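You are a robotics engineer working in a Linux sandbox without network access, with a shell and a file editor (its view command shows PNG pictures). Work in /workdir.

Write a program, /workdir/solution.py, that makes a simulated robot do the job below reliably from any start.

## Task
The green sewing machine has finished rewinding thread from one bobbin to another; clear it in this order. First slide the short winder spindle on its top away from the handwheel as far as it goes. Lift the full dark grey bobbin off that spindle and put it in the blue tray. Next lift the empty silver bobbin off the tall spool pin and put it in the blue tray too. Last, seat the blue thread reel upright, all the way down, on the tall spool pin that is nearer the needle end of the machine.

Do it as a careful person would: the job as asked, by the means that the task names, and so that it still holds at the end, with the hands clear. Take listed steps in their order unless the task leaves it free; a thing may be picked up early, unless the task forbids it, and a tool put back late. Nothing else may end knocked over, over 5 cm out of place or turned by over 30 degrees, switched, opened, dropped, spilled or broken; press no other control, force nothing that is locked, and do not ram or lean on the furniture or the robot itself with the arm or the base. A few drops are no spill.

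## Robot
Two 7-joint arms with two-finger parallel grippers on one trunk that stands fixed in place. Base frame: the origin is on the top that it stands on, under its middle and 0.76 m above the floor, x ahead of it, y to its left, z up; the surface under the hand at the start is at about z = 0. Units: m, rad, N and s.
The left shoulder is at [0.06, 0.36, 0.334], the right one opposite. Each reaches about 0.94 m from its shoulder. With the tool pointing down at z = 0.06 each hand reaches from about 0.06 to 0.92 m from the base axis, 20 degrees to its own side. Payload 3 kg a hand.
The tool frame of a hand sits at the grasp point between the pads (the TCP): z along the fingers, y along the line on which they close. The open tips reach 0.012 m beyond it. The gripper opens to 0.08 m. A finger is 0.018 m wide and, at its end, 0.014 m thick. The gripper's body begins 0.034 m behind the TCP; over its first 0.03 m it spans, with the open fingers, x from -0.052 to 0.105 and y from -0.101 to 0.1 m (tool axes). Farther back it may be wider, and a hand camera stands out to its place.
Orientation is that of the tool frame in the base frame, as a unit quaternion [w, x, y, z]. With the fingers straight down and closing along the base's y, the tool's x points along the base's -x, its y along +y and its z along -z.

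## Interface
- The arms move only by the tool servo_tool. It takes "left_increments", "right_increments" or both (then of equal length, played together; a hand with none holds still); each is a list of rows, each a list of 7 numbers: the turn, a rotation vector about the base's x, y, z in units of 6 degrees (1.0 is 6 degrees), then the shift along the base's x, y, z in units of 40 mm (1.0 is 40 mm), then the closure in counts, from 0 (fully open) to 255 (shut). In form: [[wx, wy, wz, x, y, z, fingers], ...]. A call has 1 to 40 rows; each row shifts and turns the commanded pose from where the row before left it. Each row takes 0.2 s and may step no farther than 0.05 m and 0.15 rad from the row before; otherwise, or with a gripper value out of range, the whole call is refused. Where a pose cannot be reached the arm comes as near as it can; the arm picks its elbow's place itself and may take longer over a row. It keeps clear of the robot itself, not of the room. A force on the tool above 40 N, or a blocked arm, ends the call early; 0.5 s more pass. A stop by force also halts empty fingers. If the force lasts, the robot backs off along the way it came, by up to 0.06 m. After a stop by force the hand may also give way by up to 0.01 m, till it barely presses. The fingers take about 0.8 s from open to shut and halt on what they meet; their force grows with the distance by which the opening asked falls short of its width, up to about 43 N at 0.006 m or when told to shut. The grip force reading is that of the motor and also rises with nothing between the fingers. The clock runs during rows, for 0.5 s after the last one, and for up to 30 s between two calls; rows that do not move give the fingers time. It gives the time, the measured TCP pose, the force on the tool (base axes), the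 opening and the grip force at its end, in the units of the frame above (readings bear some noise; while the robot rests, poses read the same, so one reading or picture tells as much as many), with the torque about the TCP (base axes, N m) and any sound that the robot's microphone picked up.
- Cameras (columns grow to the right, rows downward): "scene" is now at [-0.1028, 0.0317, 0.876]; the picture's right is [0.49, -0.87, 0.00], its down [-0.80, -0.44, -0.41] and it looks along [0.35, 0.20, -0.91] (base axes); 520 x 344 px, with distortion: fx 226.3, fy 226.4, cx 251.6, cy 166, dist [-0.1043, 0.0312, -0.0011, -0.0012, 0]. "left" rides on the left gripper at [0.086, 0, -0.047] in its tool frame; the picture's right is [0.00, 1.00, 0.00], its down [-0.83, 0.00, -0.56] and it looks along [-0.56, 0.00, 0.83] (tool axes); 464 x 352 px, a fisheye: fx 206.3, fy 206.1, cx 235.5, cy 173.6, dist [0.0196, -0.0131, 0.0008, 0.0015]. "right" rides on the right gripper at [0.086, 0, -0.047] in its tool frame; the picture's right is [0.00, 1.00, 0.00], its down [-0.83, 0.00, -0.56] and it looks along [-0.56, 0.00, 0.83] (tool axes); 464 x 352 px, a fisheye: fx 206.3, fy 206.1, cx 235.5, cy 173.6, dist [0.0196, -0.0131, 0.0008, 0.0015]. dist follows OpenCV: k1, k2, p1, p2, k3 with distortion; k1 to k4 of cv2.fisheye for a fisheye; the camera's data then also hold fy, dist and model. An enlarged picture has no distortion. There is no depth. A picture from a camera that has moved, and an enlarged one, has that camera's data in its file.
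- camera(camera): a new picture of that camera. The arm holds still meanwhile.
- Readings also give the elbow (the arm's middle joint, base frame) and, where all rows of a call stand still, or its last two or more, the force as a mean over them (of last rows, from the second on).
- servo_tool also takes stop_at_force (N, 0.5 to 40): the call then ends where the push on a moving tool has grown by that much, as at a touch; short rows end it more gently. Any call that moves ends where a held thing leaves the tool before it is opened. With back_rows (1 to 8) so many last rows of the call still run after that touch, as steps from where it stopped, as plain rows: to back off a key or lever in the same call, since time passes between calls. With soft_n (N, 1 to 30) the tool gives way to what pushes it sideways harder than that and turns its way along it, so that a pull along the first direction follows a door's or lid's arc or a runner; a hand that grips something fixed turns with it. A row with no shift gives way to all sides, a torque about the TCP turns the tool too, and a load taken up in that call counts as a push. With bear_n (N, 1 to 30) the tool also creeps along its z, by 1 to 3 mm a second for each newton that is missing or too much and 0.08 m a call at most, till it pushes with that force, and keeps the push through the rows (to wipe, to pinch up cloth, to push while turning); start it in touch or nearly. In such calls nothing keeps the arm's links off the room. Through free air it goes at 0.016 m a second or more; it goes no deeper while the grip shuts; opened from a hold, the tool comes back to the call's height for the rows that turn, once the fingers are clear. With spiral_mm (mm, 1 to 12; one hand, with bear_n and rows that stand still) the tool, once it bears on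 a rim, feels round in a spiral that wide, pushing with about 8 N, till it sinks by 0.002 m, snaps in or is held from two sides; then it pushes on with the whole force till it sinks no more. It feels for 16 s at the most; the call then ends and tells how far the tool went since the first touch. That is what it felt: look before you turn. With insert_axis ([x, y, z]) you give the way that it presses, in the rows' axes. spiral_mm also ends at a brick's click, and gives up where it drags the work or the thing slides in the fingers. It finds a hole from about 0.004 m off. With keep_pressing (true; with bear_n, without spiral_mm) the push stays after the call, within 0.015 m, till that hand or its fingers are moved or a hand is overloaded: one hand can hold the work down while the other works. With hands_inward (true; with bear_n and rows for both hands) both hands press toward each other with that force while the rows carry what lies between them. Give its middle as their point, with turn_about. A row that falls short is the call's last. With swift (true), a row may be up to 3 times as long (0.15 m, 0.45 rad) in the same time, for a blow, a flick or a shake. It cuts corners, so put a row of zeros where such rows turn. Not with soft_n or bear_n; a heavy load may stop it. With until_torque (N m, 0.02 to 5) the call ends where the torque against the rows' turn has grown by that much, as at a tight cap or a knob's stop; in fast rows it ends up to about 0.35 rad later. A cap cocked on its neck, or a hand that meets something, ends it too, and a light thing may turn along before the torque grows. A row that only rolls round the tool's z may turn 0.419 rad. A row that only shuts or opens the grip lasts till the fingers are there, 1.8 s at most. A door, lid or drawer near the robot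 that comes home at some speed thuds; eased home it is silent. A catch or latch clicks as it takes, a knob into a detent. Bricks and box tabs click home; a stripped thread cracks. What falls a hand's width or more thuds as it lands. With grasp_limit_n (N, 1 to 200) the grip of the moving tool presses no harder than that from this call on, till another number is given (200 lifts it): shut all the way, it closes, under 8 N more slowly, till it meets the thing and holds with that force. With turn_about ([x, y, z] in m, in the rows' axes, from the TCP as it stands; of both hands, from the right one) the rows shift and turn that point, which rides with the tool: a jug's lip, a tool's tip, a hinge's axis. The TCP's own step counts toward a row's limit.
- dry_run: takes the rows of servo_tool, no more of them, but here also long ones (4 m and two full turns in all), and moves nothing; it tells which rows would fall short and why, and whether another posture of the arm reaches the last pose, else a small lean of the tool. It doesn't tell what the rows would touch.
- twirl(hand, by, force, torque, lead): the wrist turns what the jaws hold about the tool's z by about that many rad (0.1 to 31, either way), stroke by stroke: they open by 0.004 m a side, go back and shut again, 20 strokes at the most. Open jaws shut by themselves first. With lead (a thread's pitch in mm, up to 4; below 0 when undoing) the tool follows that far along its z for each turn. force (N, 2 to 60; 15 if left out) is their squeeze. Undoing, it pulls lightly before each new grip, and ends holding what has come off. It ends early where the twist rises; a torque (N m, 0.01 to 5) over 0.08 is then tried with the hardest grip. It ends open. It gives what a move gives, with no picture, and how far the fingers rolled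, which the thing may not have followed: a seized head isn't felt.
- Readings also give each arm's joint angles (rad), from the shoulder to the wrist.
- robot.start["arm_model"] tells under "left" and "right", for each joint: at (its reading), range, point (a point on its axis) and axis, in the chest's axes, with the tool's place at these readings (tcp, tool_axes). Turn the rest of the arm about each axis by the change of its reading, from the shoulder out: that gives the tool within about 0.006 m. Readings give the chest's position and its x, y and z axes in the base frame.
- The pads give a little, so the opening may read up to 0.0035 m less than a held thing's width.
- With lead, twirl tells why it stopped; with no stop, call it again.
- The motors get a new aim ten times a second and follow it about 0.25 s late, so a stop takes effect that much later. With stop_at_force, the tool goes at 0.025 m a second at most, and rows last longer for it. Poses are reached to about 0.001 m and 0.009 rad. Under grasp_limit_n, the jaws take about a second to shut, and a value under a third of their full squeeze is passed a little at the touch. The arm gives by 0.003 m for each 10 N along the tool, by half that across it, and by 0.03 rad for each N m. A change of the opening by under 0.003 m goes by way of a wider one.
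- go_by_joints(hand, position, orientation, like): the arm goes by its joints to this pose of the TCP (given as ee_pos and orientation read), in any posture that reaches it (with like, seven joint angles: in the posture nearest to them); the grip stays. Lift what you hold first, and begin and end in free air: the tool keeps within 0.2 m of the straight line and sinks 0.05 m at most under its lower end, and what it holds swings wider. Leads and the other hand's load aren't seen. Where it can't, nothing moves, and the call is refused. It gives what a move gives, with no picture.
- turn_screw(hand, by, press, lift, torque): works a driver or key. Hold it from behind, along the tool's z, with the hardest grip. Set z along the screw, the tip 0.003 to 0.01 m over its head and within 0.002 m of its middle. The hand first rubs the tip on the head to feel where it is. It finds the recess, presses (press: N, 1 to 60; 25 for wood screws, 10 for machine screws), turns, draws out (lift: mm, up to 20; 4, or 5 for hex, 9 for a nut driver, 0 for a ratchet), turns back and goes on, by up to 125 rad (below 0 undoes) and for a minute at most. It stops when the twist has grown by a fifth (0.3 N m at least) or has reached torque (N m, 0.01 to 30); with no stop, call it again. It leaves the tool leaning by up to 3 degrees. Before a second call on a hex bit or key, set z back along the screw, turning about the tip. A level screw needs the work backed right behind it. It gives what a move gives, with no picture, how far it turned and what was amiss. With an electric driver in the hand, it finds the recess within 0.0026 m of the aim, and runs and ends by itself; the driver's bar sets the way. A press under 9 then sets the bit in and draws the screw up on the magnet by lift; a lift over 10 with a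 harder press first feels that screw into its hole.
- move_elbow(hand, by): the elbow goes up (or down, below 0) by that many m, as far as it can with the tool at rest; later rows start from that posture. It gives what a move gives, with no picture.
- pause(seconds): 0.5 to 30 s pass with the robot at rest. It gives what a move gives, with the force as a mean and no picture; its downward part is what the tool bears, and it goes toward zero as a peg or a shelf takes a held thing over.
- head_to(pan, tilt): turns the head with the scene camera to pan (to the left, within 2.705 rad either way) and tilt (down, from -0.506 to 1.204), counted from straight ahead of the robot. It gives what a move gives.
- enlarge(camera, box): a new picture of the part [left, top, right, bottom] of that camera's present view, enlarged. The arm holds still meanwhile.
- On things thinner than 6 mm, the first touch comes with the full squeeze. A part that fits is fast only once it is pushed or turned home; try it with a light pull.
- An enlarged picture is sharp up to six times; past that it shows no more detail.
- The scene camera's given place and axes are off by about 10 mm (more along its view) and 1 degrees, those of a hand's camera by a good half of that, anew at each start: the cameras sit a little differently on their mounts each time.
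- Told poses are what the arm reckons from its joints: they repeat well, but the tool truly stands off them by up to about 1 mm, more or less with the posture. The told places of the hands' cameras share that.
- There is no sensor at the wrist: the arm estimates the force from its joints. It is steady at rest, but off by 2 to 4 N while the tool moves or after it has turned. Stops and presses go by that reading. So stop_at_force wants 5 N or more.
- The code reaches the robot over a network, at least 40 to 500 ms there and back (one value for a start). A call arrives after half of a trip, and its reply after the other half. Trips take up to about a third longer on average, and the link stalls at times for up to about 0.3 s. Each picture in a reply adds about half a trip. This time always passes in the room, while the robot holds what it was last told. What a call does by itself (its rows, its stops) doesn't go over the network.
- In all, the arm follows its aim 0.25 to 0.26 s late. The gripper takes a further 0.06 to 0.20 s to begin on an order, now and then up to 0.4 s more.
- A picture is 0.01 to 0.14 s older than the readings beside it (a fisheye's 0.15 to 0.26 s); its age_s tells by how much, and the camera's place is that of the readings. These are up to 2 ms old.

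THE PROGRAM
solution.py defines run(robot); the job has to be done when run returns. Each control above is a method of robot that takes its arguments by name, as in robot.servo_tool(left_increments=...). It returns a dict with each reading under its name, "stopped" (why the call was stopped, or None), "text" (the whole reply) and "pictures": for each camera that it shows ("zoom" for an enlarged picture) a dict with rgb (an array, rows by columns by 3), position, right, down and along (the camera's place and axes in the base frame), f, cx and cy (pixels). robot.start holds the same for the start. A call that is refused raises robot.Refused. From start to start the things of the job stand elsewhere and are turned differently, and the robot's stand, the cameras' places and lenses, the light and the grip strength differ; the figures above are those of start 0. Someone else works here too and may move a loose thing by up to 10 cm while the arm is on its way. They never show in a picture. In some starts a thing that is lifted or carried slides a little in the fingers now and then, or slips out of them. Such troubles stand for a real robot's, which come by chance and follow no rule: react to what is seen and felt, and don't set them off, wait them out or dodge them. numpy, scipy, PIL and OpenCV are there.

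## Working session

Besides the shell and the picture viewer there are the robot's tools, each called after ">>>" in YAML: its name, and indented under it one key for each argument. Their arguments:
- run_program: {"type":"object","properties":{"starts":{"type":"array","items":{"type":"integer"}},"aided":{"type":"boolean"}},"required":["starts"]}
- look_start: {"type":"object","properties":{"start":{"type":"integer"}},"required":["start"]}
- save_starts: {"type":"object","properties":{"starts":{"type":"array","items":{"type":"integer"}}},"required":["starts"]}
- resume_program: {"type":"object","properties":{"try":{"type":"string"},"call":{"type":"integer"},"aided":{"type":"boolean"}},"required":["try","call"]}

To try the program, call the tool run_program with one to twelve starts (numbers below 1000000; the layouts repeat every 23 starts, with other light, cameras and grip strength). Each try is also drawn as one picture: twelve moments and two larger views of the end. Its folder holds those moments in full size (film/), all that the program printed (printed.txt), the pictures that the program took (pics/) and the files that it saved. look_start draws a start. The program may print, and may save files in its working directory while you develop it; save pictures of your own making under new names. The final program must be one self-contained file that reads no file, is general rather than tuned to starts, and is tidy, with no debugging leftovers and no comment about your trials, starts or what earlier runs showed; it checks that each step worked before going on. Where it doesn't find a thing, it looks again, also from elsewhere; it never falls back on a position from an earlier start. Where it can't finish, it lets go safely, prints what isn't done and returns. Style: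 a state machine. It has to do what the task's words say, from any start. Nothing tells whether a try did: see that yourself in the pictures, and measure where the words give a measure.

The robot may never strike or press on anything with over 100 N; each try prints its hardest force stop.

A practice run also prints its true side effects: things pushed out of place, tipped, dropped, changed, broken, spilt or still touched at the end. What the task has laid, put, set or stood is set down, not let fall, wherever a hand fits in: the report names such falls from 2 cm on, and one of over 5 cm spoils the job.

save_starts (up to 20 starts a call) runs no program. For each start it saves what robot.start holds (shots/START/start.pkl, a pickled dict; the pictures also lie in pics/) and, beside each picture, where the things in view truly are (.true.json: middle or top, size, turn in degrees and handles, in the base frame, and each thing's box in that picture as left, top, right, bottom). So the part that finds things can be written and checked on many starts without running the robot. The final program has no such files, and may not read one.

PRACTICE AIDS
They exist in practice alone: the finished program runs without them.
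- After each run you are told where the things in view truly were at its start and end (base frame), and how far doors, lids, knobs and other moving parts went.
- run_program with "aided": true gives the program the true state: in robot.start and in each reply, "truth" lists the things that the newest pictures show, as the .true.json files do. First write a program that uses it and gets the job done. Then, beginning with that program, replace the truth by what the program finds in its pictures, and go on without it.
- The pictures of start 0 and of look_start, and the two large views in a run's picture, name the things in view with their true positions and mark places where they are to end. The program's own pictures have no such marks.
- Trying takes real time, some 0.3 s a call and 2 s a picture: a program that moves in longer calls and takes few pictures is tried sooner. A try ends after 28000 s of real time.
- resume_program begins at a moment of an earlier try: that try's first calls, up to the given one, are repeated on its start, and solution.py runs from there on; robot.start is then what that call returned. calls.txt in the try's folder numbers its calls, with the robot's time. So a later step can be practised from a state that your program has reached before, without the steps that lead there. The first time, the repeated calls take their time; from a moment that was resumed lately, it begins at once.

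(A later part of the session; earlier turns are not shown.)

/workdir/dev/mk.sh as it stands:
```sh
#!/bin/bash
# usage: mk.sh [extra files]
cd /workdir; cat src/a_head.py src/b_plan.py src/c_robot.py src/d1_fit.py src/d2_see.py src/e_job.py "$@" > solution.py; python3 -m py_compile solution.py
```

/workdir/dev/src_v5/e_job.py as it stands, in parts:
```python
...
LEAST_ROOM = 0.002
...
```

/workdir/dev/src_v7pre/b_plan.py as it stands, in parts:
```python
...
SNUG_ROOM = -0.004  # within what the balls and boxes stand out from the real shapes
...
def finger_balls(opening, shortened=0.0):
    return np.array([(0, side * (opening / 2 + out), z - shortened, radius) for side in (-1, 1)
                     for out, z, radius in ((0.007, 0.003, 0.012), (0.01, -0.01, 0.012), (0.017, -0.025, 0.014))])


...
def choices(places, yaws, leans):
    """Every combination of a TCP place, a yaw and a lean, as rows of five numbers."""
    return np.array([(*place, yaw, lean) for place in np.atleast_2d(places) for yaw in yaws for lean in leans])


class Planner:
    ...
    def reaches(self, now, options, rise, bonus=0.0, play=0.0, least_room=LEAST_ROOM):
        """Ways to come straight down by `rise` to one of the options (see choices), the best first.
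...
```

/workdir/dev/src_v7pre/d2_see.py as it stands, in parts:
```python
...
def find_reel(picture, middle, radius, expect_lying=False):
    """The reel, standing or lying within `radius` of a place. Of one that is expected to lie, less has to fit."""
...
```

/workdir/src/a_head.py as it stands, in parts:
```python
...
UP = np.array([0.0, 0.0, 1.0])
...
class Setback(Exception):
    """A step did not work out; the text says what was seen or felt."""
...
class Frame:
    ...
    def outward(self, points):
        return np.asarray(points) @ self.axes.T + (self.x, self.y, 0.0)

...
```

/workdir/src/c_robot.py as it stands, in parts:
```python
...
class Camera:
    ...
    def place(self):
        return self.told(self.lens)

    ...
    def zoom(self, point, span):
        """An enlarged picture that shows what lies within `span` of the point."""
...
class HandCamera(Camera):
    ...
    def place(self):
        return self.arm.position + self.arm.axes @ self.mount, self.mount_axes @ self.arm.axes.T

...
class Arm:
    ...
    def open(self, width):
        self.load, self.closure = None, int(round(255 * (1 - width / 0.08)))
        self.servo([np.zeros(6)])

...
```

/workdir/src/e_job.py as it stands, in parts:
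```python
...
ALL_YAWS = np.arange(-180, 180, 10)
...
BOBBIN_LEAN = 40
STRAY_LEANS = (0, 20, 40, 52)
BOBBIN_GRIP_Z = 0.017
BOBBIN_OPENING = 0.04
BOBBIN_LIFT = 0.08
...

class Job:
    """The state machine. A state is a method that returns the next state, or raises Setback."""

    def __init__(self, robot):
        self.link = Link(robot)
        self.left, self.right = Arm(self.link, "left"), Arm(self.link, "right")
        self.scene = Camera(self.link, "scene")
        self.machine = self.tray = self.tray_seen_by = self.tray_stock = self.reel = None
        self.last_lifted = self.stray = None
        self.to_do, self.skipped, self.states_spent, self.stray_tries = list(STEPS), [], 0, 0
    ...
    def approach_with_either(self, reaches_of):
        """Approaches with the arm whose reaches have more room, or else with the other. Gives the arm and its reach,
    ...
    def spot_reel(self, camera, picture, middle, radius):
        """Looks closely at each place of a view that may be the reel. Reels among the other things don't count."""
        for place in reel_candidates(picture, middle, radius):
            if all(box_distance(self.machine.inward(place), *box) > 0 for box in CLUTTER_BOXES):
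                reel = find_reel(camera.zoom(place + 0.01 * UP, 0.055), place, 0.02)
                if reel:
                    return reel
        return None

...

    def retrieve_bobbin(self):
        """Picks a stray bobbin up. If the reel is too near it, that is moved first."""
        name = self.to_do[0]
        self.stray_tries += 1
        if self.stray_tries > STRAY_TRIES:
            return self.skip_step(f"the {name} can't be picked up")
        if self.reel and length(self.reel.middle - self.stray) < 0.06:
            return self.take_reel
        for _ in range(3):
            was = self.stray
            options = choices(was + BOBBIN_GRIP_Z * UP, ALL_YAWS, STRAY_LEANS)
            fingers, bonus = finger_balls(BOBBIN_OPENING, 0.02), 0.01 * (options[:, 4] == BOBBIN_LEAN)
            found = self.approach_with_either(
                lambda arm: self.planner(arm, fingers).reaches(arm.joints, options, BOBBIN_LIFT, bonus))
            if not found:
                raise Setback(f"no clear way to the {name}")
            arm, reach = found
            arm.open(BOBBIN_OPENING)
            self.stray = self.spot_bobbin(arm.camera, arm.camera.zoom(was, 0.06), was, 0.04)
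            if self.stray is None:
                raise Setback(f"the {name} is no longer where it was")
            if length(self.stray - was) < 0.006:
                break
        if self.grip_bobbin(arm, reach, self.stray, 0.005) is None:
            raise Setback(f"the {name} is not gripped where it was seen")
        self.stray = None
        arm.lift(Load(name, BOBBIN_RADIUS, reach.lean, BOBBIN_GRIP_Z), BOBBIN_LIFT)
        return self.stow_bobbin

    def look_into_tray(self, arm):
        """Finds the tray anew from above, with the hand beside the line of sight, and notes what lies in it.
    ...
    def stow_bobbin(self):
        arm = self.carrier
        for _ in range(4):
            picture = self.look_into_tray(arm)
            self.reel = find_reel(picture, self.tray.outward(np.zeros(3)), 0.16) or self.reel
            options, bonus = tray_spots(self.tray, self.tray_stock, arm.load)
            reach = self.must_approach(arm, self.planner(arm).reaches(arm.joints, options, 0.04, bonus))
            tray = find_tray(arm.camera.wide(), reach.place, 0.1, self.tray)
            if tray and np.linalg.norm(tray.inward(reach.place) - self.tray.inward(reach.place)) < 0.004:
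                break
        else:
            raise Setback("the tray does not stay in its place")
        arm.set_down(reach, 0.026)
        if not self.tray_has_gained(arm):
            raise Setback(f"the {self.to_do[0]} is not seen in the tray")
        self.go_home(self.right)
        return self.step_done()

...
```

View /workdir/view/m.png

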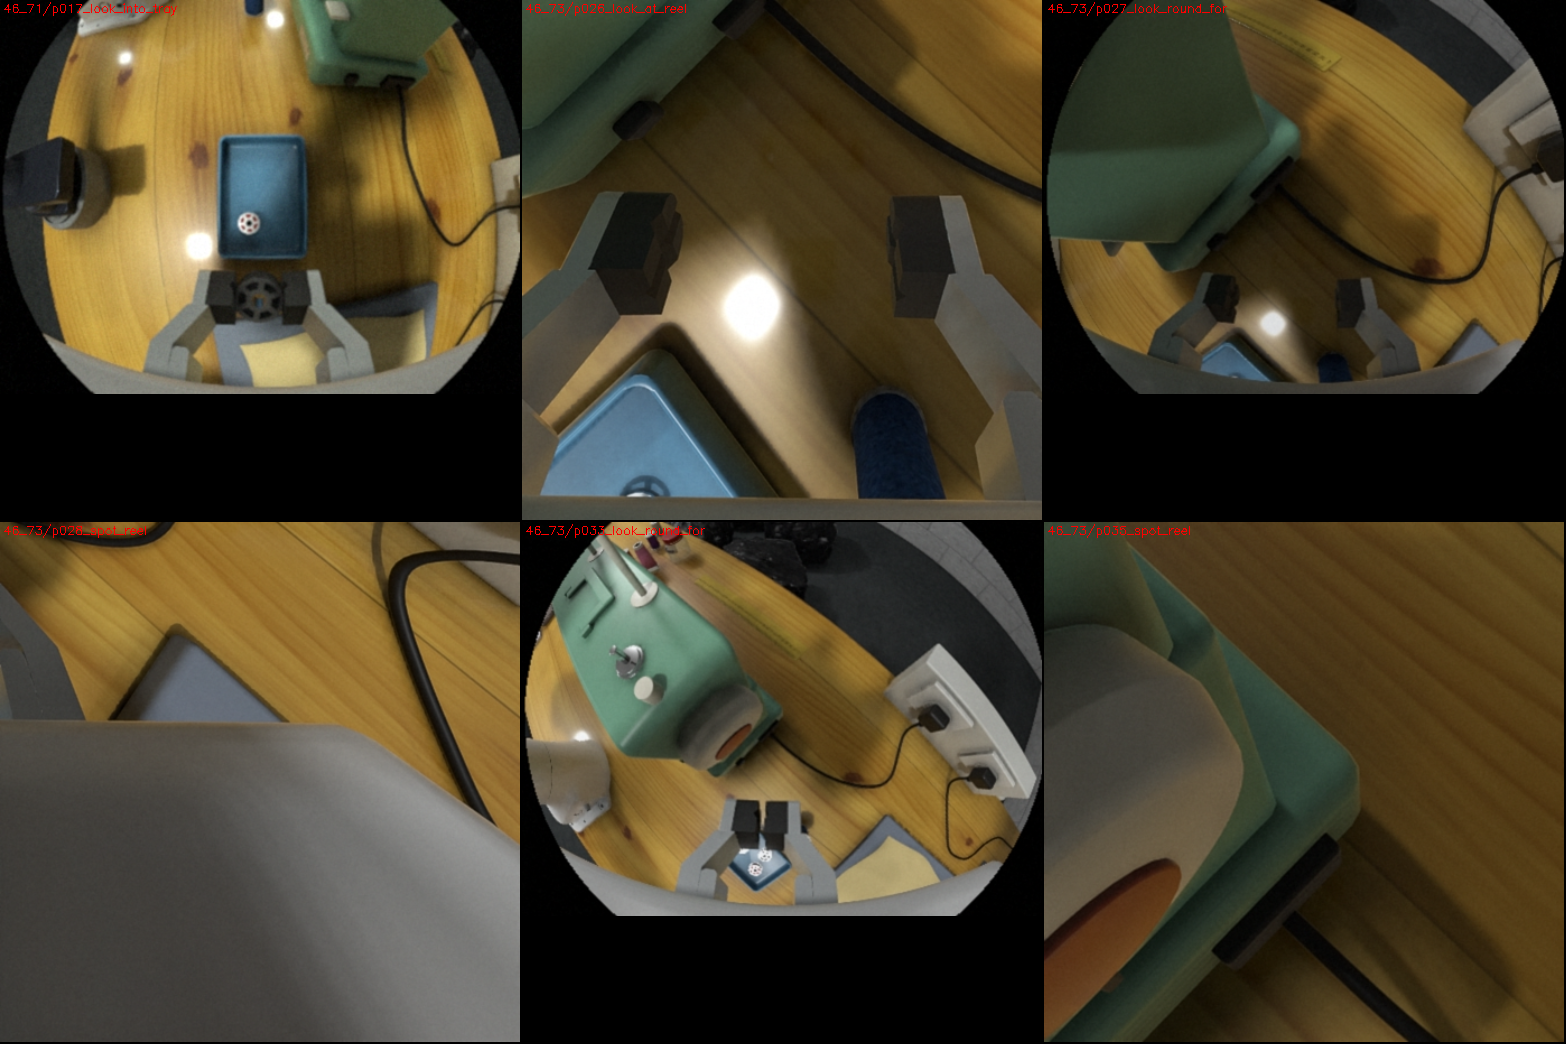

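```bash
cd /workdir && python3 - <<'EOF'
def sub(path, old, new):
    s = open(path).read()
    assert s.count(old) == 1, (path, old, s.count(old))
    open(path, "w").write(s.replace(old, new))
J = "src/e_job.py"
sub(J, '''class Job:
    """The state machine.''', '''def confirm_reel(camera, place):
    """The reel, if a close look shows it at about this place."""
    return find_reel(camera.zoom(place + 0.01 * UP, 0.055), place, 0.02)


class Job:
    """The state machine.''')
sub(J, '''                reel = find_reel(camera.zoom(place + 0.01 * UP, 0.055), place, 0.02)
                if reel:
                    return reel
''', '''                if reel := confirm_reel(camera, place):
                    return reel
''')
sub(J, '''            picture = self.look_into_tray(arm)
            self.reel = find_reel(picture, self.tray.outward(np.zeros(3)), 0.16) or self.reel
''', '''            picture = self.look_into_tray(arm)
            if reel := find_reel(picture, self.tray.outward(np.zeros(3)), 0.16):
                self.reel = confirm_reel(arm.camera, reel.middle) or self.reel
''')
sub(J, '''    def retrieve_bobbin(self):
''', '''    def approach_stray(self):
        """Gives an arm above the stray bobbin, and its reach."""
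        def reaches_of(arm):
            planner = self.planner(arm, finger_balls(BOBBIN_OPENING, 0.02))
            return planner.reaches(arm.joints, options, BOBBIN_LIFT, bonus, least_room=least_room)

        options = choices(self.stray + BOBBIN_GRIP_Z * UP, ALL_YAWS, STRAY_LEANS)
        bonus = 0.01 * (options[:, 4] == BOBBIN_LEAN)
        for least_room in (LEAST_ROOM, SNUG_ROOM):
            if found := self.approach_with_either(reaches_of):
                return found
        raise Setback(f"no clear way to the {self.to_do[0]}")

    def retrieve_bobbin(self):
''')
sub(J, '''            was = self.stray
            options = choices(was + BOBBIN_GRIP_Z * UP, ALL_YAWS, STRAY_LEANS)
            fingers, bonus = finger_balls(BOBBIN_OPENING, 0.02), 0.01 * (options[:, 4] == BOBBIN_LEAN)
            found = self.approach_with_either(
                lambda arm: self.planner(arm, fingers).reaches(arm.joints, options, BOBBIN_LIFT, bonus))
            if not found:
                raise Setback(f"no clear way to the {name}")
            arm, reach = found
''', '''            was, (arm, reach) = self.stray, self.approach_stray()
''')
EOF
cat dev/drop4.py dev/noreel.py; grep -h "centre\|bobbin" runs/039_start*/printed.txt | head -40
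```

```text
# ---- fault injection: let each bobbin go somewhere along its carry
_rng = np.random.default_rng()
_DROPPED, _WHEN = set(), {}
def _let_go(arm, way):
    name = arm.load.name
    _DROPPED.add(name)
    print("INJECT", name, np.round(arm.position, 3), np.round(way, 3))
    wide = int(255 * (1 - (arm.opening + .008) / .08))
    arm.link.call("servo_tool", **{f"{arm.side}_increments": [[0, 0, 0, *map(float, way / 3 / .04), wide]] * 3})
    arm.link.call("servo_tool", **{f"{arm.side}_increments": [[0, 0, 0, 0, 0, 0, 255]] * 5})
    arm.check_load()
_travel = Arm.travel
def _travel2(self, goal):
    if self.load and self.load.name != REEL and self.load.name not in _DROPPED:
        left = _WHEN.setdefault(self.load.name, [_rng.uniform(0.03, 0.6)])
        postures = np.linspace(self.joints, goal, 41)
        places, _ = self.chain.tool_pose(postures)
        run = np.r_[0, np.cumsum(length(np.diff(places, axis=0)))]
        if run[-1] > left[0] + 0.01:
            i = int(np.clip(np.searchsorted(run, left[0]), 2, 38))
            for _ in range(4):
                if _travel(self, postures[i]): break
            way = places[min(i + 8, 40)] - self.position
            _let_go(self, way * min(1, 0.06 / max(length(way), 1e-6)))
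        left[0] -= run[-1]
    return _travel(self, goal)
Arm.travel = _travel2
_sd = Arm.set_down
def _sd2(self, reach, opening):
    if self.load.name != REEL and self.load.name not in _DROPPED:
        _let_go(self, np.zeros(3))
    return _sd(self, reach, opening)
Arm.set_down = _sd2


# ---- leave the reel step out
_ns = Job.next_step
def _ns2(self):
    return self.withdraw if self.to_do == [REEL] else _ns(self)
_ns2.__name__ = "next_step"
Job.next_step = _ns2
INJECT full bobbin [0.349 0.102 0.316] [-0.011 -0.027 -0.022]
stow_bobbin: the full bobbin is no longer between the fingers
retrieve_bobbin: no clear way to the full bobbin
retrieve_bobbin: no clear way to the full bobbin
INJECT empty bobbin [0.359 0.044 0.284] [-0.029 -0.029 -0.043]
stow_bobbin: the empty bobbin is no longer between the fingers
INJECT full bobbin [0.33  0.075 0.298] [-0.017 -0.027 -0.023]
stow_bobbin: the full bobbin is no longer between the fingers
INJECT empty bobbin [0.363 0.155 0.366] [-0.002 -0.024 -0.024]
stow_bobbin: the empty bobbin is no longer between the fingers
retrieve_bobbin: no clear way to the empty bobbin
retrieve_bobbin: no clear way to the empty bobbin
retrieve_bobbin: no clear way to the empty bobbin
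retrieve_bobbin: no clear way to the empty bobbin
retrieve_bobbin: no clear way to the empty bobbin
the empty bobbin can't be picked up
not done: put the empty bobbin in the tray
INJECT full bobbin [0.348 0.056 0.319] [-0.01  -0.025 -0.021]
stow_bobbin: the full bobbin is no longer between the fingers
retrieve_bobbin: no clear way to the full bobbin
retrieve_bobbin: no clear way to the full bobbin
retrieve_bobbin: no clear way to the full bobbin
retrieve_bobbin: no clear way to the full bobbin
retrieve_bobbin: no clear way to the full bobbin
the full bobbin can't be picked up
INJECT empty bobbin [0.403 0.12  0.389] [-0.008 -0.044 -0.04 ]
stow_bobbin: the empty bobbin is no longer between the fingers
retrieve_bobbin: no clear way to the empty bobbin
retrieve_bobbin: no clear way to the empty bobbin
retrieve_bobbin: no clear way to the empty bobbin
retrieve_bobbin: no clear way to the empty bobbin
retrieve_bobbin: no clear way to the empty bobbin
the empty bobbin can't be picked up
not done: put the full bobbin in the tray
not done: put the empty bobbin in the tray
INJECT full bobbin [0.313 0.185 0.341] [-0.004 -0.028 -0.02 ]
stow_bobbin: the full bobbin is no longer between the fingers
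retrieve_bobbin: no clear way to the full bobbin
retrieve_bobbin: no clear way to the full bobbin
retrieve_bobbin: no clear way to the full bobbin
```

```bash
cd /workdir && dev/mk.sh dev/aid.py dev/drop4.py dev/noreel.py
```

```text
(no output)
```

>>> run_program:
  starts: [55,47,48,52,57]

```text
start 55: the program ran to its end; ended at 472 s after 365 calls; force stops 0; side effects: bobbin bare tipped; bobbin bare was dropped, not set down; bobbin grey was dropped, not set down; picture: runs/047_start55/film.png
truly, at the start (base frame, m): bobbin middle [0.362, 0.279, 0.287], turned 0.0 degrees; blue bobbin tray top [0.23, 0.12, 0.003], turned 85.0 degrees; empty bobbin middle [0.39, 0.452, 0.285], turned 0.0 degrees; thread reel middle [0.044, 0.129, 0.028], turned -27.0 degrees; green sewing machine left spool pin top [0.39, 0.452, 0.279], turned -90.0 degrees; green sewing machine carry grip middle [0.368, 0.388, 0.28], turned to -0.0 degrees (shut 0.0, open 90.0); green sewing machine tension dial middle [0.315, 0.483, 0.228], turned to 60.0 degrees (shut 0.0, open 180.0); green sewing machine winder shaft middle [0.362, 0.279, 0.283], turned to 0.0 degrees (shut 0.0, open 360.0); green sewing machine stitch length slider middle [0.314, 0.329, 0.223], slid to 0.022 (shut 0.0, open 0.033); green sewing machine handwheel middle [0.37, 0.237, 0.218], turned to -0.0 degrees (shut 0.0, open 360.0); green sewing machine presser foot lever middle [0.433, 0.542, 0.151], turned to 70.0 degrees (shut 0.0, open 70.0); green sewing machine middle [0.367, 0.436, 0.172], turned -90.0 degrees; green sewing machine plug middle [0.578, 0.07, 0.1], turned -90.0 degrees; iron plug middle [0.578, -0.07, 0.1], turned -90.0 degrees
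truly, at the end (base frame, m): green sewing machine bobbin winder middle [0.362, 0.29, 0.278], slid to 0.0 (shut 0.0, open 0.011); bobbin middle [0.248, 0.101, 0.01], turned 17.0 degrees; blue bobbin tray top [0.23, 0.12, 0.003], turned 85.0 degrees; empty bobbin middle [0.416, 0.072, 0.009], turned 117.0 degrees; thread reel middle [0.044, 0.129, 0.028], turned -27.0 degrees; green sewing machine left spool pin top [0.39, 0.452, 0.279], turned -90.0 degrees; green sewing machine carry grip middle [0.368, 0.388, 0.28], turned to -0.0 degrees (shut 0.0, open 90.0); green sewing machine tension dial middle [0.316, 0.483, 0.228], turned to 60.0 degrees (shut 0.0, open 180.0); green sewing machine winder shaft middle [0.362, 0.29, 0.283], turned to -32.5 degrees (shut 0.0, open 360.0); green sewing machine presser foot middle [0.36, 0.544, 0.111], slid to 0.007 (shut 0.0, open 0.007); lid middle [0.565, 0.74, 0.069], turned -90.0 degrees; green sewing machine middle [0.367, 0.436, 0.172], turned -90.0 degrees; green sewing machine stitch length slider middle [0.314, 0.329, 0.223], slid to 0.022 (shut 0.0, open 0.033)
truly, parts that move: green sewing machine carry grip turns from 0 (shut) to 90 (open) degrees: -0 at the start, -0 to -0 on the way, -0 at the end; green sewing machine tension dial turns from 0 (shut) to 180 (open) degrees: 60 at the start, 60 to 60 on the way, 60 at the end; green sewing machine winder shaft turns from 0 (shut) to 360 (open) degrees: 0 at the start, -34.5 to 0 on the way, -32.5 at the end; green sewing machine stitch length slider slides from 0 (shut) to 33 (open) mm: 22 at the start, 22 to 22 on the way, 22 at the end; green sewing machine handwheel turns from 0 (shut) to 360 (open) degrees: -0 at the start, -0 to -0 on the way, 0 at the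 end; green sewing machine presser foot lever turns from 0 (shut) to 70 (open) degrees: 70 at the start, 69.8 to 70 on the way, 69.8 at the end; green sewing machine presser foot slides from 0 (shut) to 7 (open) mm: 7 at the start, 7 to 7 on the way, 7 at the end; green sewing machine stitch dial turns from 0 (shut) to 250 (open) degrees: 0 at the start, 0 to 0 on the way, 0 at the end
INJECT full bobbin [0.324 0.147 0.282] [-0.017 -0.024 -0.018]
stow_bobbin: the full bobbin is no longer between the fingers
INJECT empty bobbin [0.333 0.109 0.213] [-0.043 -0.024 -0.034]
stow_bobbin: the empty bobbin is no longer between the fingers
the empty bobbin is not to be seen
not done: put the empty bobbin in the tray
not done: seat the thread reel on its spool pin

start 47: the program ran to its end; ended at 785 s after 636 calls; force stops 0; side effects: bobbin grey tipped; bobbin bare tipped; bobbin bare was dropped, not set down; bobbin grey was dropped, not set down; picture: runs/047_start47/film.png
truly, at the start (base frame, m): bobbin middle [0.362, 0.179, 0.287], turned 0.0 degrees; blue bobbin tray top [0.23, 0.02, 0.003], turned 85.0 degrees; empty bobbin middle [0.39, 0.352, 0.285], turned 0.0 degrees; thread reel middle [0.312, 0.087, 0.028], turned 102.0 degrees; green sewing machine left spool pin top [0.39, 0.352, 0.279], turned -90.0 degrees; green sewing machine carry grip middle [0.368, 0.288, 0.28], turned to -0.0 degrees (shut 0.0, open 90.0); green sewing machine tension dial middle [0.315, 0.383, 0.228], turned to 60.0 degrees (shut 0.0, open 180.0); green sewing machine handwheel middle [0.37, 0.137, 0.218], turned to -0.0 degrees (shut 0.0, open 360.0)
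truly, at the end (base frame, m): bobbin middle [0.251, -0.023, 0.013], turned -93.0 degrees; blue bobbin tray top [0.23, 0.02, 0.003], turned 85.0 degrees; empty bobbin middle [0.224, -0.023, 0.01], turned -118.0 degrees; thread reel middle [0.312, 0.087, 0.028], turned 102.0 degrees; green sewing machine left spool pin top [0.39, 0.352, 0.279], turned -90.0 degrees; green sewing machine presser foot lever middle [0.433, 0.442, 0.151], turned to 69.8 degrees (shut 0.0, open 70.0); lid middle [0.565, 0.64, 0.069], turned -90.0 degrees; green sewing machine tension dial middle [0.315, 0.383, 0.228], turned to 60.0 degrees (shut 0.0, open 180.0); green sewing machine carry grip middle [0.368, 0.288, 0.28], turned to -0.0 degrees (shut 0.0, open 90.0); green sewing machine needle bar middle [0.347, 0.44, 0.131], slid to 0.0007 (shut 0.0, open 0.028); thread cone middle [0.485, 0.67, 0.048], turned 0.0 degrees; button jar middle [0.565, 0.64, 0.037], turned -90.0 degrees; green sewing machine presser foot middle [0.36, 0.444, 0.111], slid to 0.007 (shut 0.0, open 0.007)
truly, parts that move: green sewing machine carry grip turns from 0 (shut) to 90 (open) degrees: -0 at the start, -0 to -0 on the way, -0 at the end; green sewing machine tension dial turns from 0 (shut) to 180 (open) degrees: 60 at the start, 60 to 60 on the way, 60 at the end; green sewing machine handwheel turns from 0 (shut) to 360 (open) degrees: -0 at the start, -0 to -0 on the way, -0 at the end; green sewing machine presser foot slides from 0 (shut) to 7 (open) mm: 7 at the start, 7 to 7 on the way, 7 at the end; green sewing machine stitch length slider slides from 0 (shut) to 33 (open) mm: 22 at the start, 22 to 22 on the way, 22 at the end; green sewing machine stitch dial turns from 0 (shut) to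 250 (open) degrees: 0 at the start, 0 to 0 on the way, 0 at the end; green sewing machine reverse lever slides from 0 (shut) to 12 (open) mm: -0 at the start, -0 to -0 on the way, -0 at the end; green sewing machine bobbin cover slides from 0 (shut) to 27 (open) mm: 0 at the start, 0 to 0 on the way, 0 at the end
INJECT full bobbin [ 0.258 -0.024  0.138] [ 0.028  0.006 -0.01 ]
stow_bobbin: the full bobbin is no longer between the fingers
retrieve_bobbin: the full bobbin is no longer where it was
retrieve_bobbin: the full bobbin is no longer where it was
retrieve_bobbin: the full bobbin is no longer where it was
retrieve_bobbin: the full bobbin is no longer where it was
retrieve_bobbin: the full bobbin is no longer where it was
the full bobbin can't be picked up
INJECT empty bobbin [ 0.267 -0.026  0.162] [-0.023 -0.007 -0.012]
stow_bobbin: the empty bobbin is no longer between the fingers
not done: put the full bobbin in the tray
not done: seat the thread reel on its spool pin

start 48: the program ran to its end; ended at 770 s after 495 calls; force stops 0; side effects: bobbin grey tipped; bobbin bare was dropped, not set down; bobbin grey was dropped, not set down; picture: runs/047_start48/film.png
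truly, at the start (base frame, m): bobbin middle [0.362, 0.129, 0.287], turned 0.0 degrees; blue bobbin tray top [0.23, -0.03, 0.003], turned 85.0 degrees; empty bobbin middle [0.39, 0.302, 0.285], turned 0.0 degrees; thread reel middle [0.243, 0.238, 0.028], turned -73.0 degrees; green sewing machine left spool pin top [0.39, 0.302, 0.279], turned -90.0 degrees; green sewing machine carry grip middle [0.368, 0.238, 0.28], turned to -0.0 degrees (shut 0.0, open 90.0); green sewing machine handwheel middle [0.37, 0.087, 0.218], turned to -0.0 degrees (shut 0.0, open 360.0); green sewing machine stitch length slider middle [0.314, 0.179, 0.223], slid to 0.022 (shut 0.0, open 0.033); green sewing machine tension dial middle [0.315, 0.333, 0.228], turned to 60.0 degrees (shut 0.0, open 180.0)
truly, at the end (base frame, m): green sewing machine bobbin winder middle [0.362, 0.14, 0.278], slid to 0.0 (shut 0.0, open 0.011); bobbin middle [0.247, -0.05, 0.01], turned -27.0 degrees; blue bobbin tray top [0.23, -0.03, 0.003], turned 85.0 degrees; empty bobbin middle [0.416, 0.022, 0.006], turned -45.0 degrees; thread reel middle [0.243, 0.238, 0.028], turned -73.0 degrees; green sewing machine left spool pin top [0.39, 0.302, 0.279], turned -90.0 degrees; lid middle [0.565, 0.59, 0.069], turned -90.0 degrees; green sewing machine presser foot lever middle [0.433, 0.392, 0.151], turned to 69.8 degrees (shut 0.0, open 70.0); thread cone middle [0.485, 0.62, 0.048], turned 0.0 degrees; button jar middle [0.565, 0.59, 0.037], turned -90.0 degrees; green sewing machine tension dial middle [0.316, 0.333, 0.228], turned to 60.0 degrees (shut 0.0, open 180.0); green sewing machine carry grip middle [0.368, 0.237, 0.28], turned to -0.0 degrees (shut 0.0, open 90.0); thread reel middle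 [0.545, 0.71, 0.028], turned 0.0 degrees
truly, parts that move: green sewing machine carry grip turns from 0 (shut) to 90 (open) degrees: -0 at the start, -0 to -0 on the way, -0 at the end; green sewing machine handwheel turns from 0 (shut) to 360 (open) degrees: -0 at the start, -0 to -0 on the way, 0 at the end; green sewing machine stitch length slider slides from 0 (shut) to 33 (open) mm: 22 at the start, 22 to 22 on the way, 22 at the end; green sewing machine tension dial turns from 0 (shut) to 180 (open) degrees: 60 at the start, 60 to 60 on the way, 60 at the end; green sewing machine presser foot lever turns from 0 (shut) to 70 (open) degrees: 70 at the start, 69.8 to 70 on the way, 69.8 at the end; green sewing machine stitch dial turns from 0 (shut) to 250 (open) degrees: 0 at the start, 0 to 0 on the way, 0 at the end; green sewing machine presser foot slides from 0 (shut) to 7 (open) mm: 7 at the start, 7 to 7 on the way, 7 at the end; green sewing machine reverse lever slides from 0 (shut) to 12 (open) mm: -0 at the start, -0 to -0 on the way, -0 at the end
INJECT full bobbin [ 0.292 -0.033  0.237] [-0.018 -0.019 -0.025]
stow_bobbin: the full bobbin is no longer between the fingers
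retrieve_bobbin: the full bobbin is no longer between the fingers
INJECT empty bobbin [0.414 0.024 0.313] [-0.031 -0.034 -0.039]
stow_bobbin: the empty bobbin is no longer between the fingers
retrieve_bobbin: the empty bobbin is not gripped where it was seen
retrieve_bobbin: the empty bobbin is not gripped where it was seen
retrieve_bobbin: the empty bobbin is not gripped where it was seen
retrieve_bobbin: the empty bobbin is not gripped where it was seen
retrieve_bobbin: the empty bobbin is not gripped where it was seen
the empty bobbin can't be picked up
not done: put the empty bobbin in the tray
not done: seat the thread reel on its spool pin

start 52: the program ran to its end; ended at 588 s after 441 calls; force stops 0; side effects: bobbin bare tipped; bobbin bare was dropped, not set down; picture: runs/047_start52/film.png
truly, at the start (base frame, m): bobbin middle [0.362, 0.129, 0.287], turned 0.0 degrees; blue bobbin tray top [0.23, -0.03, 0.003], turned 85.0 degrees; empty bobbin middle [0.39, 0.302, 0.285], turned 0.0 degrees; thread reel middle [0.191, 0.078, 0.028], turned 143.0 degrees; green sewing machine left spool pin top [0.39, 0.302, 0.279], turned -90.0 degrees; green sewing machine handwheel middle [0.37, 0.087, 0.218], turned to -0.0 degrees (shut 0.0, open 360.0); green sewing machine carry grip middle [0.368, 0.238, 0.28], turned to -0.0 degrees (shut 0.0, open 90.0); green sewing machine stitch length slider middle [0.314, 0.179, 0.223], slid to 0.022 (shut 0.0, open 0.033); green sewing machine tension dial middle [0.315, 0.333, 0.228], turned to 60.0 degrees (shut 0.0, open 180.0)
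truly, at the end (base frame, m): green sewing machine bobbin winder middle [0.362, 0.14, 0.278], slid to 0.0 (shut 0.0, open 0.011); bobbin middle [0.248, -0.048, 0.01], turned 85.0 degrees; blue bobbin tray top [0.23, -0.03, 0.003], turned 85.0 degrees; empty bobbin middle [0.424, -0.038, 0.009], turned -170.0 degrees; thread reel middle [0.191, 0.078, 0.028], turned 143.0 degrees; green sewing machine left spool pin top [0.39, 0.302, 0.279], turned -90.0 degrees; lid middle [0.565, 0.59, 0.069], turned -90.0 degrees; green sewing machine presser foot lever middle [0.433, 0.392, 0.151], turned to 69.8 degrees (shut 0.0, open 70.0); thread cone middle [0.485, 0.62, 0.048], turned 0.0 degrees; button jar middle [0.565, 0.59, 0.037], turned -90.0 degrees; green sewing machine tension dial middle [0.315, 0.333, 0.228], turned to 60.0 degrees (shut 0.0, open 180.0); green sewing machine carry grip middle [0.368, 0.238, 0.28], turned to -0.0 degrees (shut 0.0, open 90.0); thread reel middle [0.545, 0.71, 0.028], turned 0.0 degrees
truly, parts that move: green sewing machine handwheel turns from 0 (shut) to 360 (open) degrees: -0 at the start, -0 to -0 on the way, 0 at the end; green sewing machine carry grip turns from 0 (shut) to 90 (open) degrees: -0 at the start, -0 to -0 on the way, -0 at the end; green sewing machine stitch length slider slides from 0 (shut) to 33 (open) mm: 22 at the start, 22 to 22 on the way, 22 at the end; green sewing machine tension dial turns from 0 (shut) to 180 (open) degrees: 60 at the start, 60 to 60 on the way, 60 at the end; green sewing machine presser foot lever turns from 0 (shut) to 70 (open) degrees: 70 at the start, 69.8 to 70 on the way, 69.8 at the end; green sewing machine stitch dial turns from 0 (shut) to 250 (open) degrees: 0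 at the start, 0 to 0 on the way, 0 at the end; green sewing machine reverse lever slides from 0 (shut) to 12 (open) mm: -0 at the start, -0 to -0 on the way, -0 at the end; green sewing machine bobbin cover slides from 0 (shut) to 27 (open) mm: 0 at the start, 0 to 0 on the way, 0 at the end
INJECT full bobbin [ 0.248 -0.048  0.061] [0. 0. 0.]
stow_bobbin: the full bobbin is no longer between the fingers
INJECT empty bobbin [ 0.388 -0.014  0.278] [-0.037 -0.027 -0.039]
stow_bobbin: the empty bobbin is no longer between the fingers
retrieve_bobbin: the empty bobbin is no longer where it was
retrieve_bobbin: no clear way to the empty bobbin
retrieve_bobbin: no clear way to the empty bobbin
retrieve_bobbin: no clear way to the empty bobbin
retrieve_bobbin: no clear way to the empty bobbin
the empty bobbin can't be picked up
not done: put the empty bobbin in the tray
not done: seat the thread reel on its spool pin

start 57: the program ran to its end; ended at 434 s after 380 calls; force stops 0; side effects: bobbin bare tipped; bobbin bare was dropped, not set down; bobbin grey was dropped, not set down; picture: runs/047_start57/film.png
truly, at the start (base frame, m): bobbin middle [0.312, 0.229, 0.287], turned 0.0 degrees; blue bobbin tray top [0.18, 0.07, 0.003], turned 85.0 degrees; empty bobbin middle [0.34, 0.402, 0.285], turned 0.0 degrees; thread reel middle [0.039, 0.188, 0.028], turned 106.0 degrees; green sewing machine left spool pin top [0.34, 0.402, 0.279], turned -90.0 degrees; green sewing machine carry grip middle [0.318, 0.338, 0.28], turned to -0.0 degrees (shut 0.0, open 90.0); green sewing machine handwheel middle [0.32, 0.187, 0.218], turned to -0.0 degrees (shut 0.0, open 360.0); green sewing machine tension dial middle [0.265, 0.433, 0.228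], turned to 60.0 degrees (shut 0.0, open 180.0)
truly, at the end (base frame, m): green sewing machine bobbin winder middle [0.312, 0.24, 0.278], slid to 0.0 (shut 0.0, open 0.011); bobbin middle [0.197, 0.052, 0.01], turned 50.0 degrees; blue bobbin tray top [0.18, 0.07, 0.003], turned 85.0 degrees; empty bobbin middle [0.336, -0.015, 0.009], turned 55.0 degrees; thread reel middle [0.039, 0.188, 0.028], turned 106.0 degrees; green sewing machine left spool pin top [0.34, 0.402, 0.279], turned -90.0 degrees; green sewing machine carry grip middle [0.318, 0.338, 0.28], turned to -0.0 degrees (shut 0.0, open 90.0); lid middle [0.515, 0.69, 0.069], turned -90.0 degrees; green sewing machine tension dial middle [0.265, 0.433, 0.228], turned to 60.0 degrees (shut 0.0, open 180.0); button jar middle [0.515, 0.69, 0.037], turned -90.0 degrees
truly, parts that move: green sewing machine carry grip turns from 0 (shut) to 90 (open) degrees: -0 at the start, -0 to -0 on the way, -0 at the end; green sewing machine handwheel turns from 0 (shut) to 360 (open) degrees: -0 at the start, -0 to -0 on the way, 0 at the end; green sewing machine tension dial turns from 0 (shut) to 180 (open) degrees: 60 at the start, 60 to 60 on the way, 60 at the end; green sewing machine presser foot lever turns from 0 (shut) to 70 (open) degrees: 70 at the start, 69.8 to 70 on the way, 69.8 at the end; green sewing machine presser foot slides from 0 (shut) to 7 (open) mm: 7 at the start, 7 to 7 on the way, 7 at the end; green sewing machine stitch length slider slides from 0 (shut) to 33 (open) mm: 22 at the start, 22 to 22 on the way, 22 at the end; green sewing machine stitch dial turns from 0 (shut) to 250 (open) degrees: 0 at the start, 0 to 0 on the way, 0 at the end; green sewing machine reverse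 lever slides from 0 (shut) to 12 (open) mm: -0 at the start, -0 to -0 on the way, -0 at the end
INJECT full bobbin [0.274 0.092 0.265] [-0.016 -0.021 -0.025]
stow_bobbin: the full bobbin is no longer between the fingers
INJECT empty bobbin [0.323 0.048 0.202] [-0.035 -0.013 -0.015]
stow_bobbin: the empty bobbin is no longer between the fingers
the empty bobbin is not to be seen
not done: put the empty bobbin in the tray
not done: seat the thread reel on its spool pin
```

```bash
cd /workdir && grep -v "shows_windows -> False\|find_bobbin -> None\|find_reel -> None" runs/047_start48/log.txt | sed -n '/INJECT full/,$p' | cut -c1-200 | head -120
```

```text
## INJECT full bobbin [ 0.292 -0.033  0.237] [-0.018 -0.019 -0.025]
    servo_tool t 69.6 at [0.2731, -0.0519, 0.2122] F [-0.3, 0.4, 0.3] w 0.0266 stopped None {'heard': 'thud'}
## stow_bobbin: the full bobbin is no longer between the fingers
[72.7] call 46 regroup w0.0/0.08
[77.9] call 49 survey w0.01/0.08
  [87.4] approach left [0.4116 0.2883 0.46  ] yaw -0 lean 34.0 room 0.104 [-0.94 -0.42  0.91  1.95  0.25  2.05 -0.14]
    p12 find_deck -> (0.3907 0.3017 -0.2) [0.92] 0.7s
    p13 find_tray -> (0.2299 -0.0309 -5.1) [1.0] 0.7s
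    p14 find_reel -> [0.2446 0.2338 0.028 ] [0. 0. 1.] [1.0] 0.6s
[90.3] call 59 take_bobbin w0.01/0.08
  [99.7] approach left [0.3621 0.1343 0.298 ] yaw -90 lean 40.0 room 0.036 [-0.27 -0.49  1.01  2.24 -0.15  1.6  -0.95]
    p16 find_bobbin -> [0.3644 0.1429 0.281 ] [0.39] 1.2s
[126.1] call 77 search_bobbin w0.0151/0.08
  [131.1] approach left [ 0.2251 -0.0856  0.15  ] yaw -95 lean 40.0 room 0.034 [ 0.65  0.56  0.73  1.94 -0.51  1.53 -0.01]
    p18 find_tray -> (0.2301 -0.0309 -5.0) [1.0] 0.6s
    p19 tray_contents -> 369 points [] 0.0s
  [137.4] approach left [0.4117 0.2887 0.46  ] yaw -0 lean 34.0 room 0.104 [ 0.08 -0.23  0.06  1.97  0.09  2.    0.14]
    p20 find_deck -> (0.3905 0.3012 -0.4) [0.86] 0.7s
    p28 find_bobbin -> [0.3626 0.1464 0.278 ] [0.55] 0.9s
    p31 find_bobbin -> [0.4242 0.4398 0.278 ] [0.42] 0.7s
    p33 find_bobbin -> [0.4534 0.486  0.278 ] [0.45] 0.6s
    p34 find_bobbin -> [0.4549 0.4818 0.278 ] [0.48] 0.7s
    p44 find_bobbin -> [0.2918 0.1218 0.278 ] [0.44] 1.1s
    p46 find_bobbin -> [-0.0694  0.2311  0.    ] [0.45] 0.4s
    p49 find_bobbin -> [0.4483 0.228  0.    ] [0.55] 0.6s
    p51 find_bobbin -> [ 0.2912 -0.0394  0.    ] [0.89] 0.6s
    p51 shows_windows -> True [] 0.0s
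[170.4] call 121 retrieve_bobbin w0.0151/0.08
  [193.6] approach left [ 0.2912 -0.0394  0.017 ] yaw -10 lean 40.0 room 0.016 [0.18 0.57 0.72 2.15 0.1  1.09 0.68]
    p53 find_bobbin -> [ 0.2923 -0.0384  0.    ] [0.96] 1.2s
    p53 shows_windows -> True [] 0.0s
    p54 find_bobbin -> [ 0.2923 -0.0382  0.    ] [0.96] 1.1s
    p55 find_bobbin -> [ 0.2919 -0.038   0.    ] [0.93] 0.9s
    servo_tool t 214.9 at [0.2918, -0.0374, 0.0975] F [-0.1, -0.7, 1.0] w 0.0 stopped stopped in row 17 (left hand): the held thing left the tool; the commanded pose is now the measured one {}
## retrieve_bobbin: the full bobbin is no longer between the fingers
[214.9] call 140 regroup w0.0/0.08
[220.2] call 143 survey w0.01/0.08
  [232.8] approach left [0.4114 0.2881 0.46  ] yaw -0 lean 34.0 room 0.104 [-0.95 -0.42  0.91  1.95  0.25  2.05 -0.15]
    p56 find_deck -> (0.3904 0.3015 -0.4) [0.83] 0.7s
    p57 find_tray -> (0.2301 -0.0310 -5.0) [1.0] 0.4s
    p58 find_reel -> [0.2448 0.2338 0.028 ] [0. 0. 1.] [1.0] 0.6s
[235.7] call 154 take_bobbin w0.01/0.08
  [244.5] approach left [0.3612 0.1342 0.298 ] yaw -90 lean 40.0 room 0.036 [-0.26 -0.49  1.01  2.24 -0.16  1.6  -0.95]
    p59 find_bobbin -> [0.3621 0.1408 0.281 ] [0.4] 1.0s
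[266.6] call 170 search_bobbin w0.0151/0.08
  [271.6] approach left [ 0.2253 -0.0858  0.15  ] yaw -95 lean 40.0 room 0.034 [ 0.64  0.56  0.73  1.93 -0.51  1.53 -0.01]
    p61 find_tray -> (0.2299 -0.0309 -4.7) [1.0] 0.6s
    p62 tray_contents -> 368 points [] 0.0s
  [277.8] approach left [0.4113 0.2883 0.46  ] yaw -0 lean 34.0 room 0.104 [ 0.08 -0.23  0.06  1.97  0.09  2.    0.14]
    p63 find_deck -> (0.3906 0.3013 -0.3) [0.85] 0.7s
    p70 find_bobbin -> [0.3629 0.1464 0.278 ] [0.54] 1.3s
    p72 find_bobbin -> [0.4553 0.4815 0.278 ] [0.46] 0.7s
    p73 find_bobbin -> [0.4248 0.4388 0.278 ] [0.42] 0.6s
    p76 find_bobbin -> [0.4493 0.4818 0.278 ] [0.46] 0.7s
    p84 find_bobbin -> [0.2901 0.1139 0.278 ] [0.4] 0.5s
    p90 find_bobbin -> [0.0547 0.1436 0.    ] [0.39] 0.4s
    p92 find_bobbin -> [0.4481 0.2283 0.    ] [0.53] 0.4s
    p93 find_bobbin -> [ 0.2836 -0.0809  0.    ] [0.88] 0.4s
    p93 shows_windows -> True [] 0.0s
[308.3] call 213 retrieve_bobbin w0.0151/0.08
  [324.4] approach left [ 0.2836 -0.0809  0.017 ] yaw -10 lean 40.0 room 0.016 [ 0.07  0.77  0.91  2.05 -0.11  1.11  0.89]
    p95 find_bobbin -> [ 0.2847 -0.0806  0.    ] [0.94] 1.0s
    p95 shows_windows -> True [] 0.0s
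    p96 find_bobbin -> [ 0.285  -0.0806  0.    ] [0.97] 0.9s
    p97 find_bobbin -> [ 0.2845 -0.0801  0.    ] [0.94] 1.3s
[345.4] call 231 stow_bobbin w0.0186/0.08
  [348.8] approach left [ 0.2444 -0.084   0.15  ] yaw -75 lean 40.0 room 0.078 [ 0.37  0.73  0.95  1.86 -0.5   1.61  0.29]
    p98 find_tray -> (0.2301 -0.0305 -4.8) [1.0] 0.8s
    p99 tray_contents -> 368 points [] 0.0s
  [356.6] approach left [ 0.2466 -0.05    0.02  ] yaw -5 lean 40.0 room 0.021 [0.5  0.52 0.46 2.23 0.37 0.94 0.58]
    p100 find_tray -> (0.2297 -0.0303 -4.8) [1.0] 0.2s
    servo_tool t 361.6 at [0.2467, -0.05, 0.0236] F [-0.6, -0.2, -0.7] w 0.0186 stopped touch {}
  [370.6] approach left [ 0.2445 -0.0836  0.15  ] yaw -75 lean 40.0 room 0.055 [ 0.73  0.53  0.52  1.88 -0.27  1.51  0.09]
    p101 find_tray -> (0.2300 -0.0308 -5.4) [1.0] 1.0s
    p102 tray_contents -> 732 points [] 0.0s
## done: put the full bobbin in the tray
[370.6] call 250 take_bobbin w0.0256/0.08
  [379.4] approach left [0.3906 0.3013 0.296 ] yaw -0 lean 40.0 room 0.015 [ 0.2  -0.22 -0.07  2.18  0.07  1.87  0.13]
    p103 find_bobbin -> [0.3902 0.3017 0.279 ] [0.67] 1.3s
    p104 find_bobbin -> [0.3903 0.3017 0.279 ] [0.76] 1.2s
[394.1] call 263 lift_bobbin w0.0197/0.08
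[398.2] call 264 stow_bobbin w0.0197/0.08
## INJECT empty bobbin [0.414 0.024 0.313] [-0.031 -0.034 -0.039]
    servo_tool t 404.1 at [0.3835, -0.0098, 0.2733] F [3.5, 0.8, 0.9] w 0.0277 stopped None {'heard': 'thud'}
## stow_bobbin: the empty bobbin is no longer between the fingers
[407.4] call 269 regroup w0.0/0.08
[412.6] call 272 survey w0.01/0.08
  [421.1] approach left [0.4116 0.2882 0.46  ] yaw -0 lean 34.0 room 0.104 [-0.95 -0.42  0.91  1.95  0.25  2.05 -0.14]
    p105 find_deck -> (0.3907 0.3015 -0.4) [0.86] 0.6s
    p106 find_tray -> (0.2302 -0.0311 -5.0) [1.0] 0.7s
    p107 find_reel -> [0.2446 0.2338 0.028 ] [0. 0. 1.] [1.0] 0.4s
[424.6] call 281 take_bobbin w0.01/0.08
  [432.9] approach left [0.3907 0.3015 0.296 ] yaw -0 lean 40.0 room 0.015 [-0.95 -0.4   0.96  2.16  0.24  1.93 -0.16]
    p108 find_bobbin -> [0.3881 0.3014 0.279 ] [0.41] 1.3s
[455.0] call 296 search_bobbin w0.0156/0.08
  [463.8] approach left [ 0.2444 -0.0843  0.15  ] yaw -75 lean 40.0 room 0.071 [ 0.45  0.67  0.86  1.87 -0.44  1.58  0.24]
    p110 find_tray -> (0.2305 -0.0309 -5.2) [1.0] 1.0s
    p111 tray_contents -> 721 points [] 0.0s
  [472.0] approach left [0.4116 0.2884 0.46  ] yaw -0 lean 34.0 room 0.104 [-0.05 -0.24  0.17  1.96  0.11  2.    0.12]
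    p112 find_deck -> (0.3906 0.3015 -0.4) [0.9] 0.8s
    p120 find_bobbin -> [0.3627 0.1463 0.278 ] [0.56] 0.7s
    p123 find_bobbin -> [0.4246 0.4397 0.278 ] [0.4] 0.6s
    p124 find_bobbin -> [0.4555 0.4851 0.278 ] [0.5] 0.4s
    p127 find_bobbin -> [0.4492 0.4849 0.278 ] [0.56] 0.5s
    p132 find_bobbin -> [0.302  0.1209 0.278 ] [0.47] 0.6s
    p135 find_bobbin -> [0.2897 0.1151 0.278 ] [0.4] 0.5s
    p139 find_bobbin -> [-0.0696  0.2314  0.    ] [0.41] 0.3s
    p142 find_bobbin -> [0.4151 0.02   0.    ] [0.89] 0.4s
    p142 shows_windows -> True [] 0.0s
[501.5] call 341 retrieve_bobbin w0.0156/0.08
  [518.0] approach left [0.4151 0.02   0.017 ] yaw -120 lean 40.0 room 0.015 [ 0.14  0.62  0.86  2.14 -1.12  1.33 -0.38]
    p144 find_bobbin -> [0.4161 0.021  0.    ] [0.94] 0.9s
    p144 shows_windows -> True [] 0.0s
    p145 find_bobbin -> [0.4161 0.0213 0.    ] [0.95] 1.0s
    p146 find_bobbin -> [0.4162 0.0213 0.    ] [0.88] 0.9s
    servo_tool t 532.0 at [0.4164, 0.0206, 0.0282] F [-0.2, 2.5, 4.0] w 0.0396 stopped touch {}
## retrieve_bobbin: the empty bobbin is not gripped where it was seen
[536.2] call 359 regroup w0.0396/0.08
[540.4] call 361 survey w0.0396/0.08
  [552.2] approach left [0.4115 0.2883 0.46  ] yaw -0 lean 34.0 room 0.105 [-0.95 -0.43  0.91  1.95  0.25  2.05 -0.15]
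```

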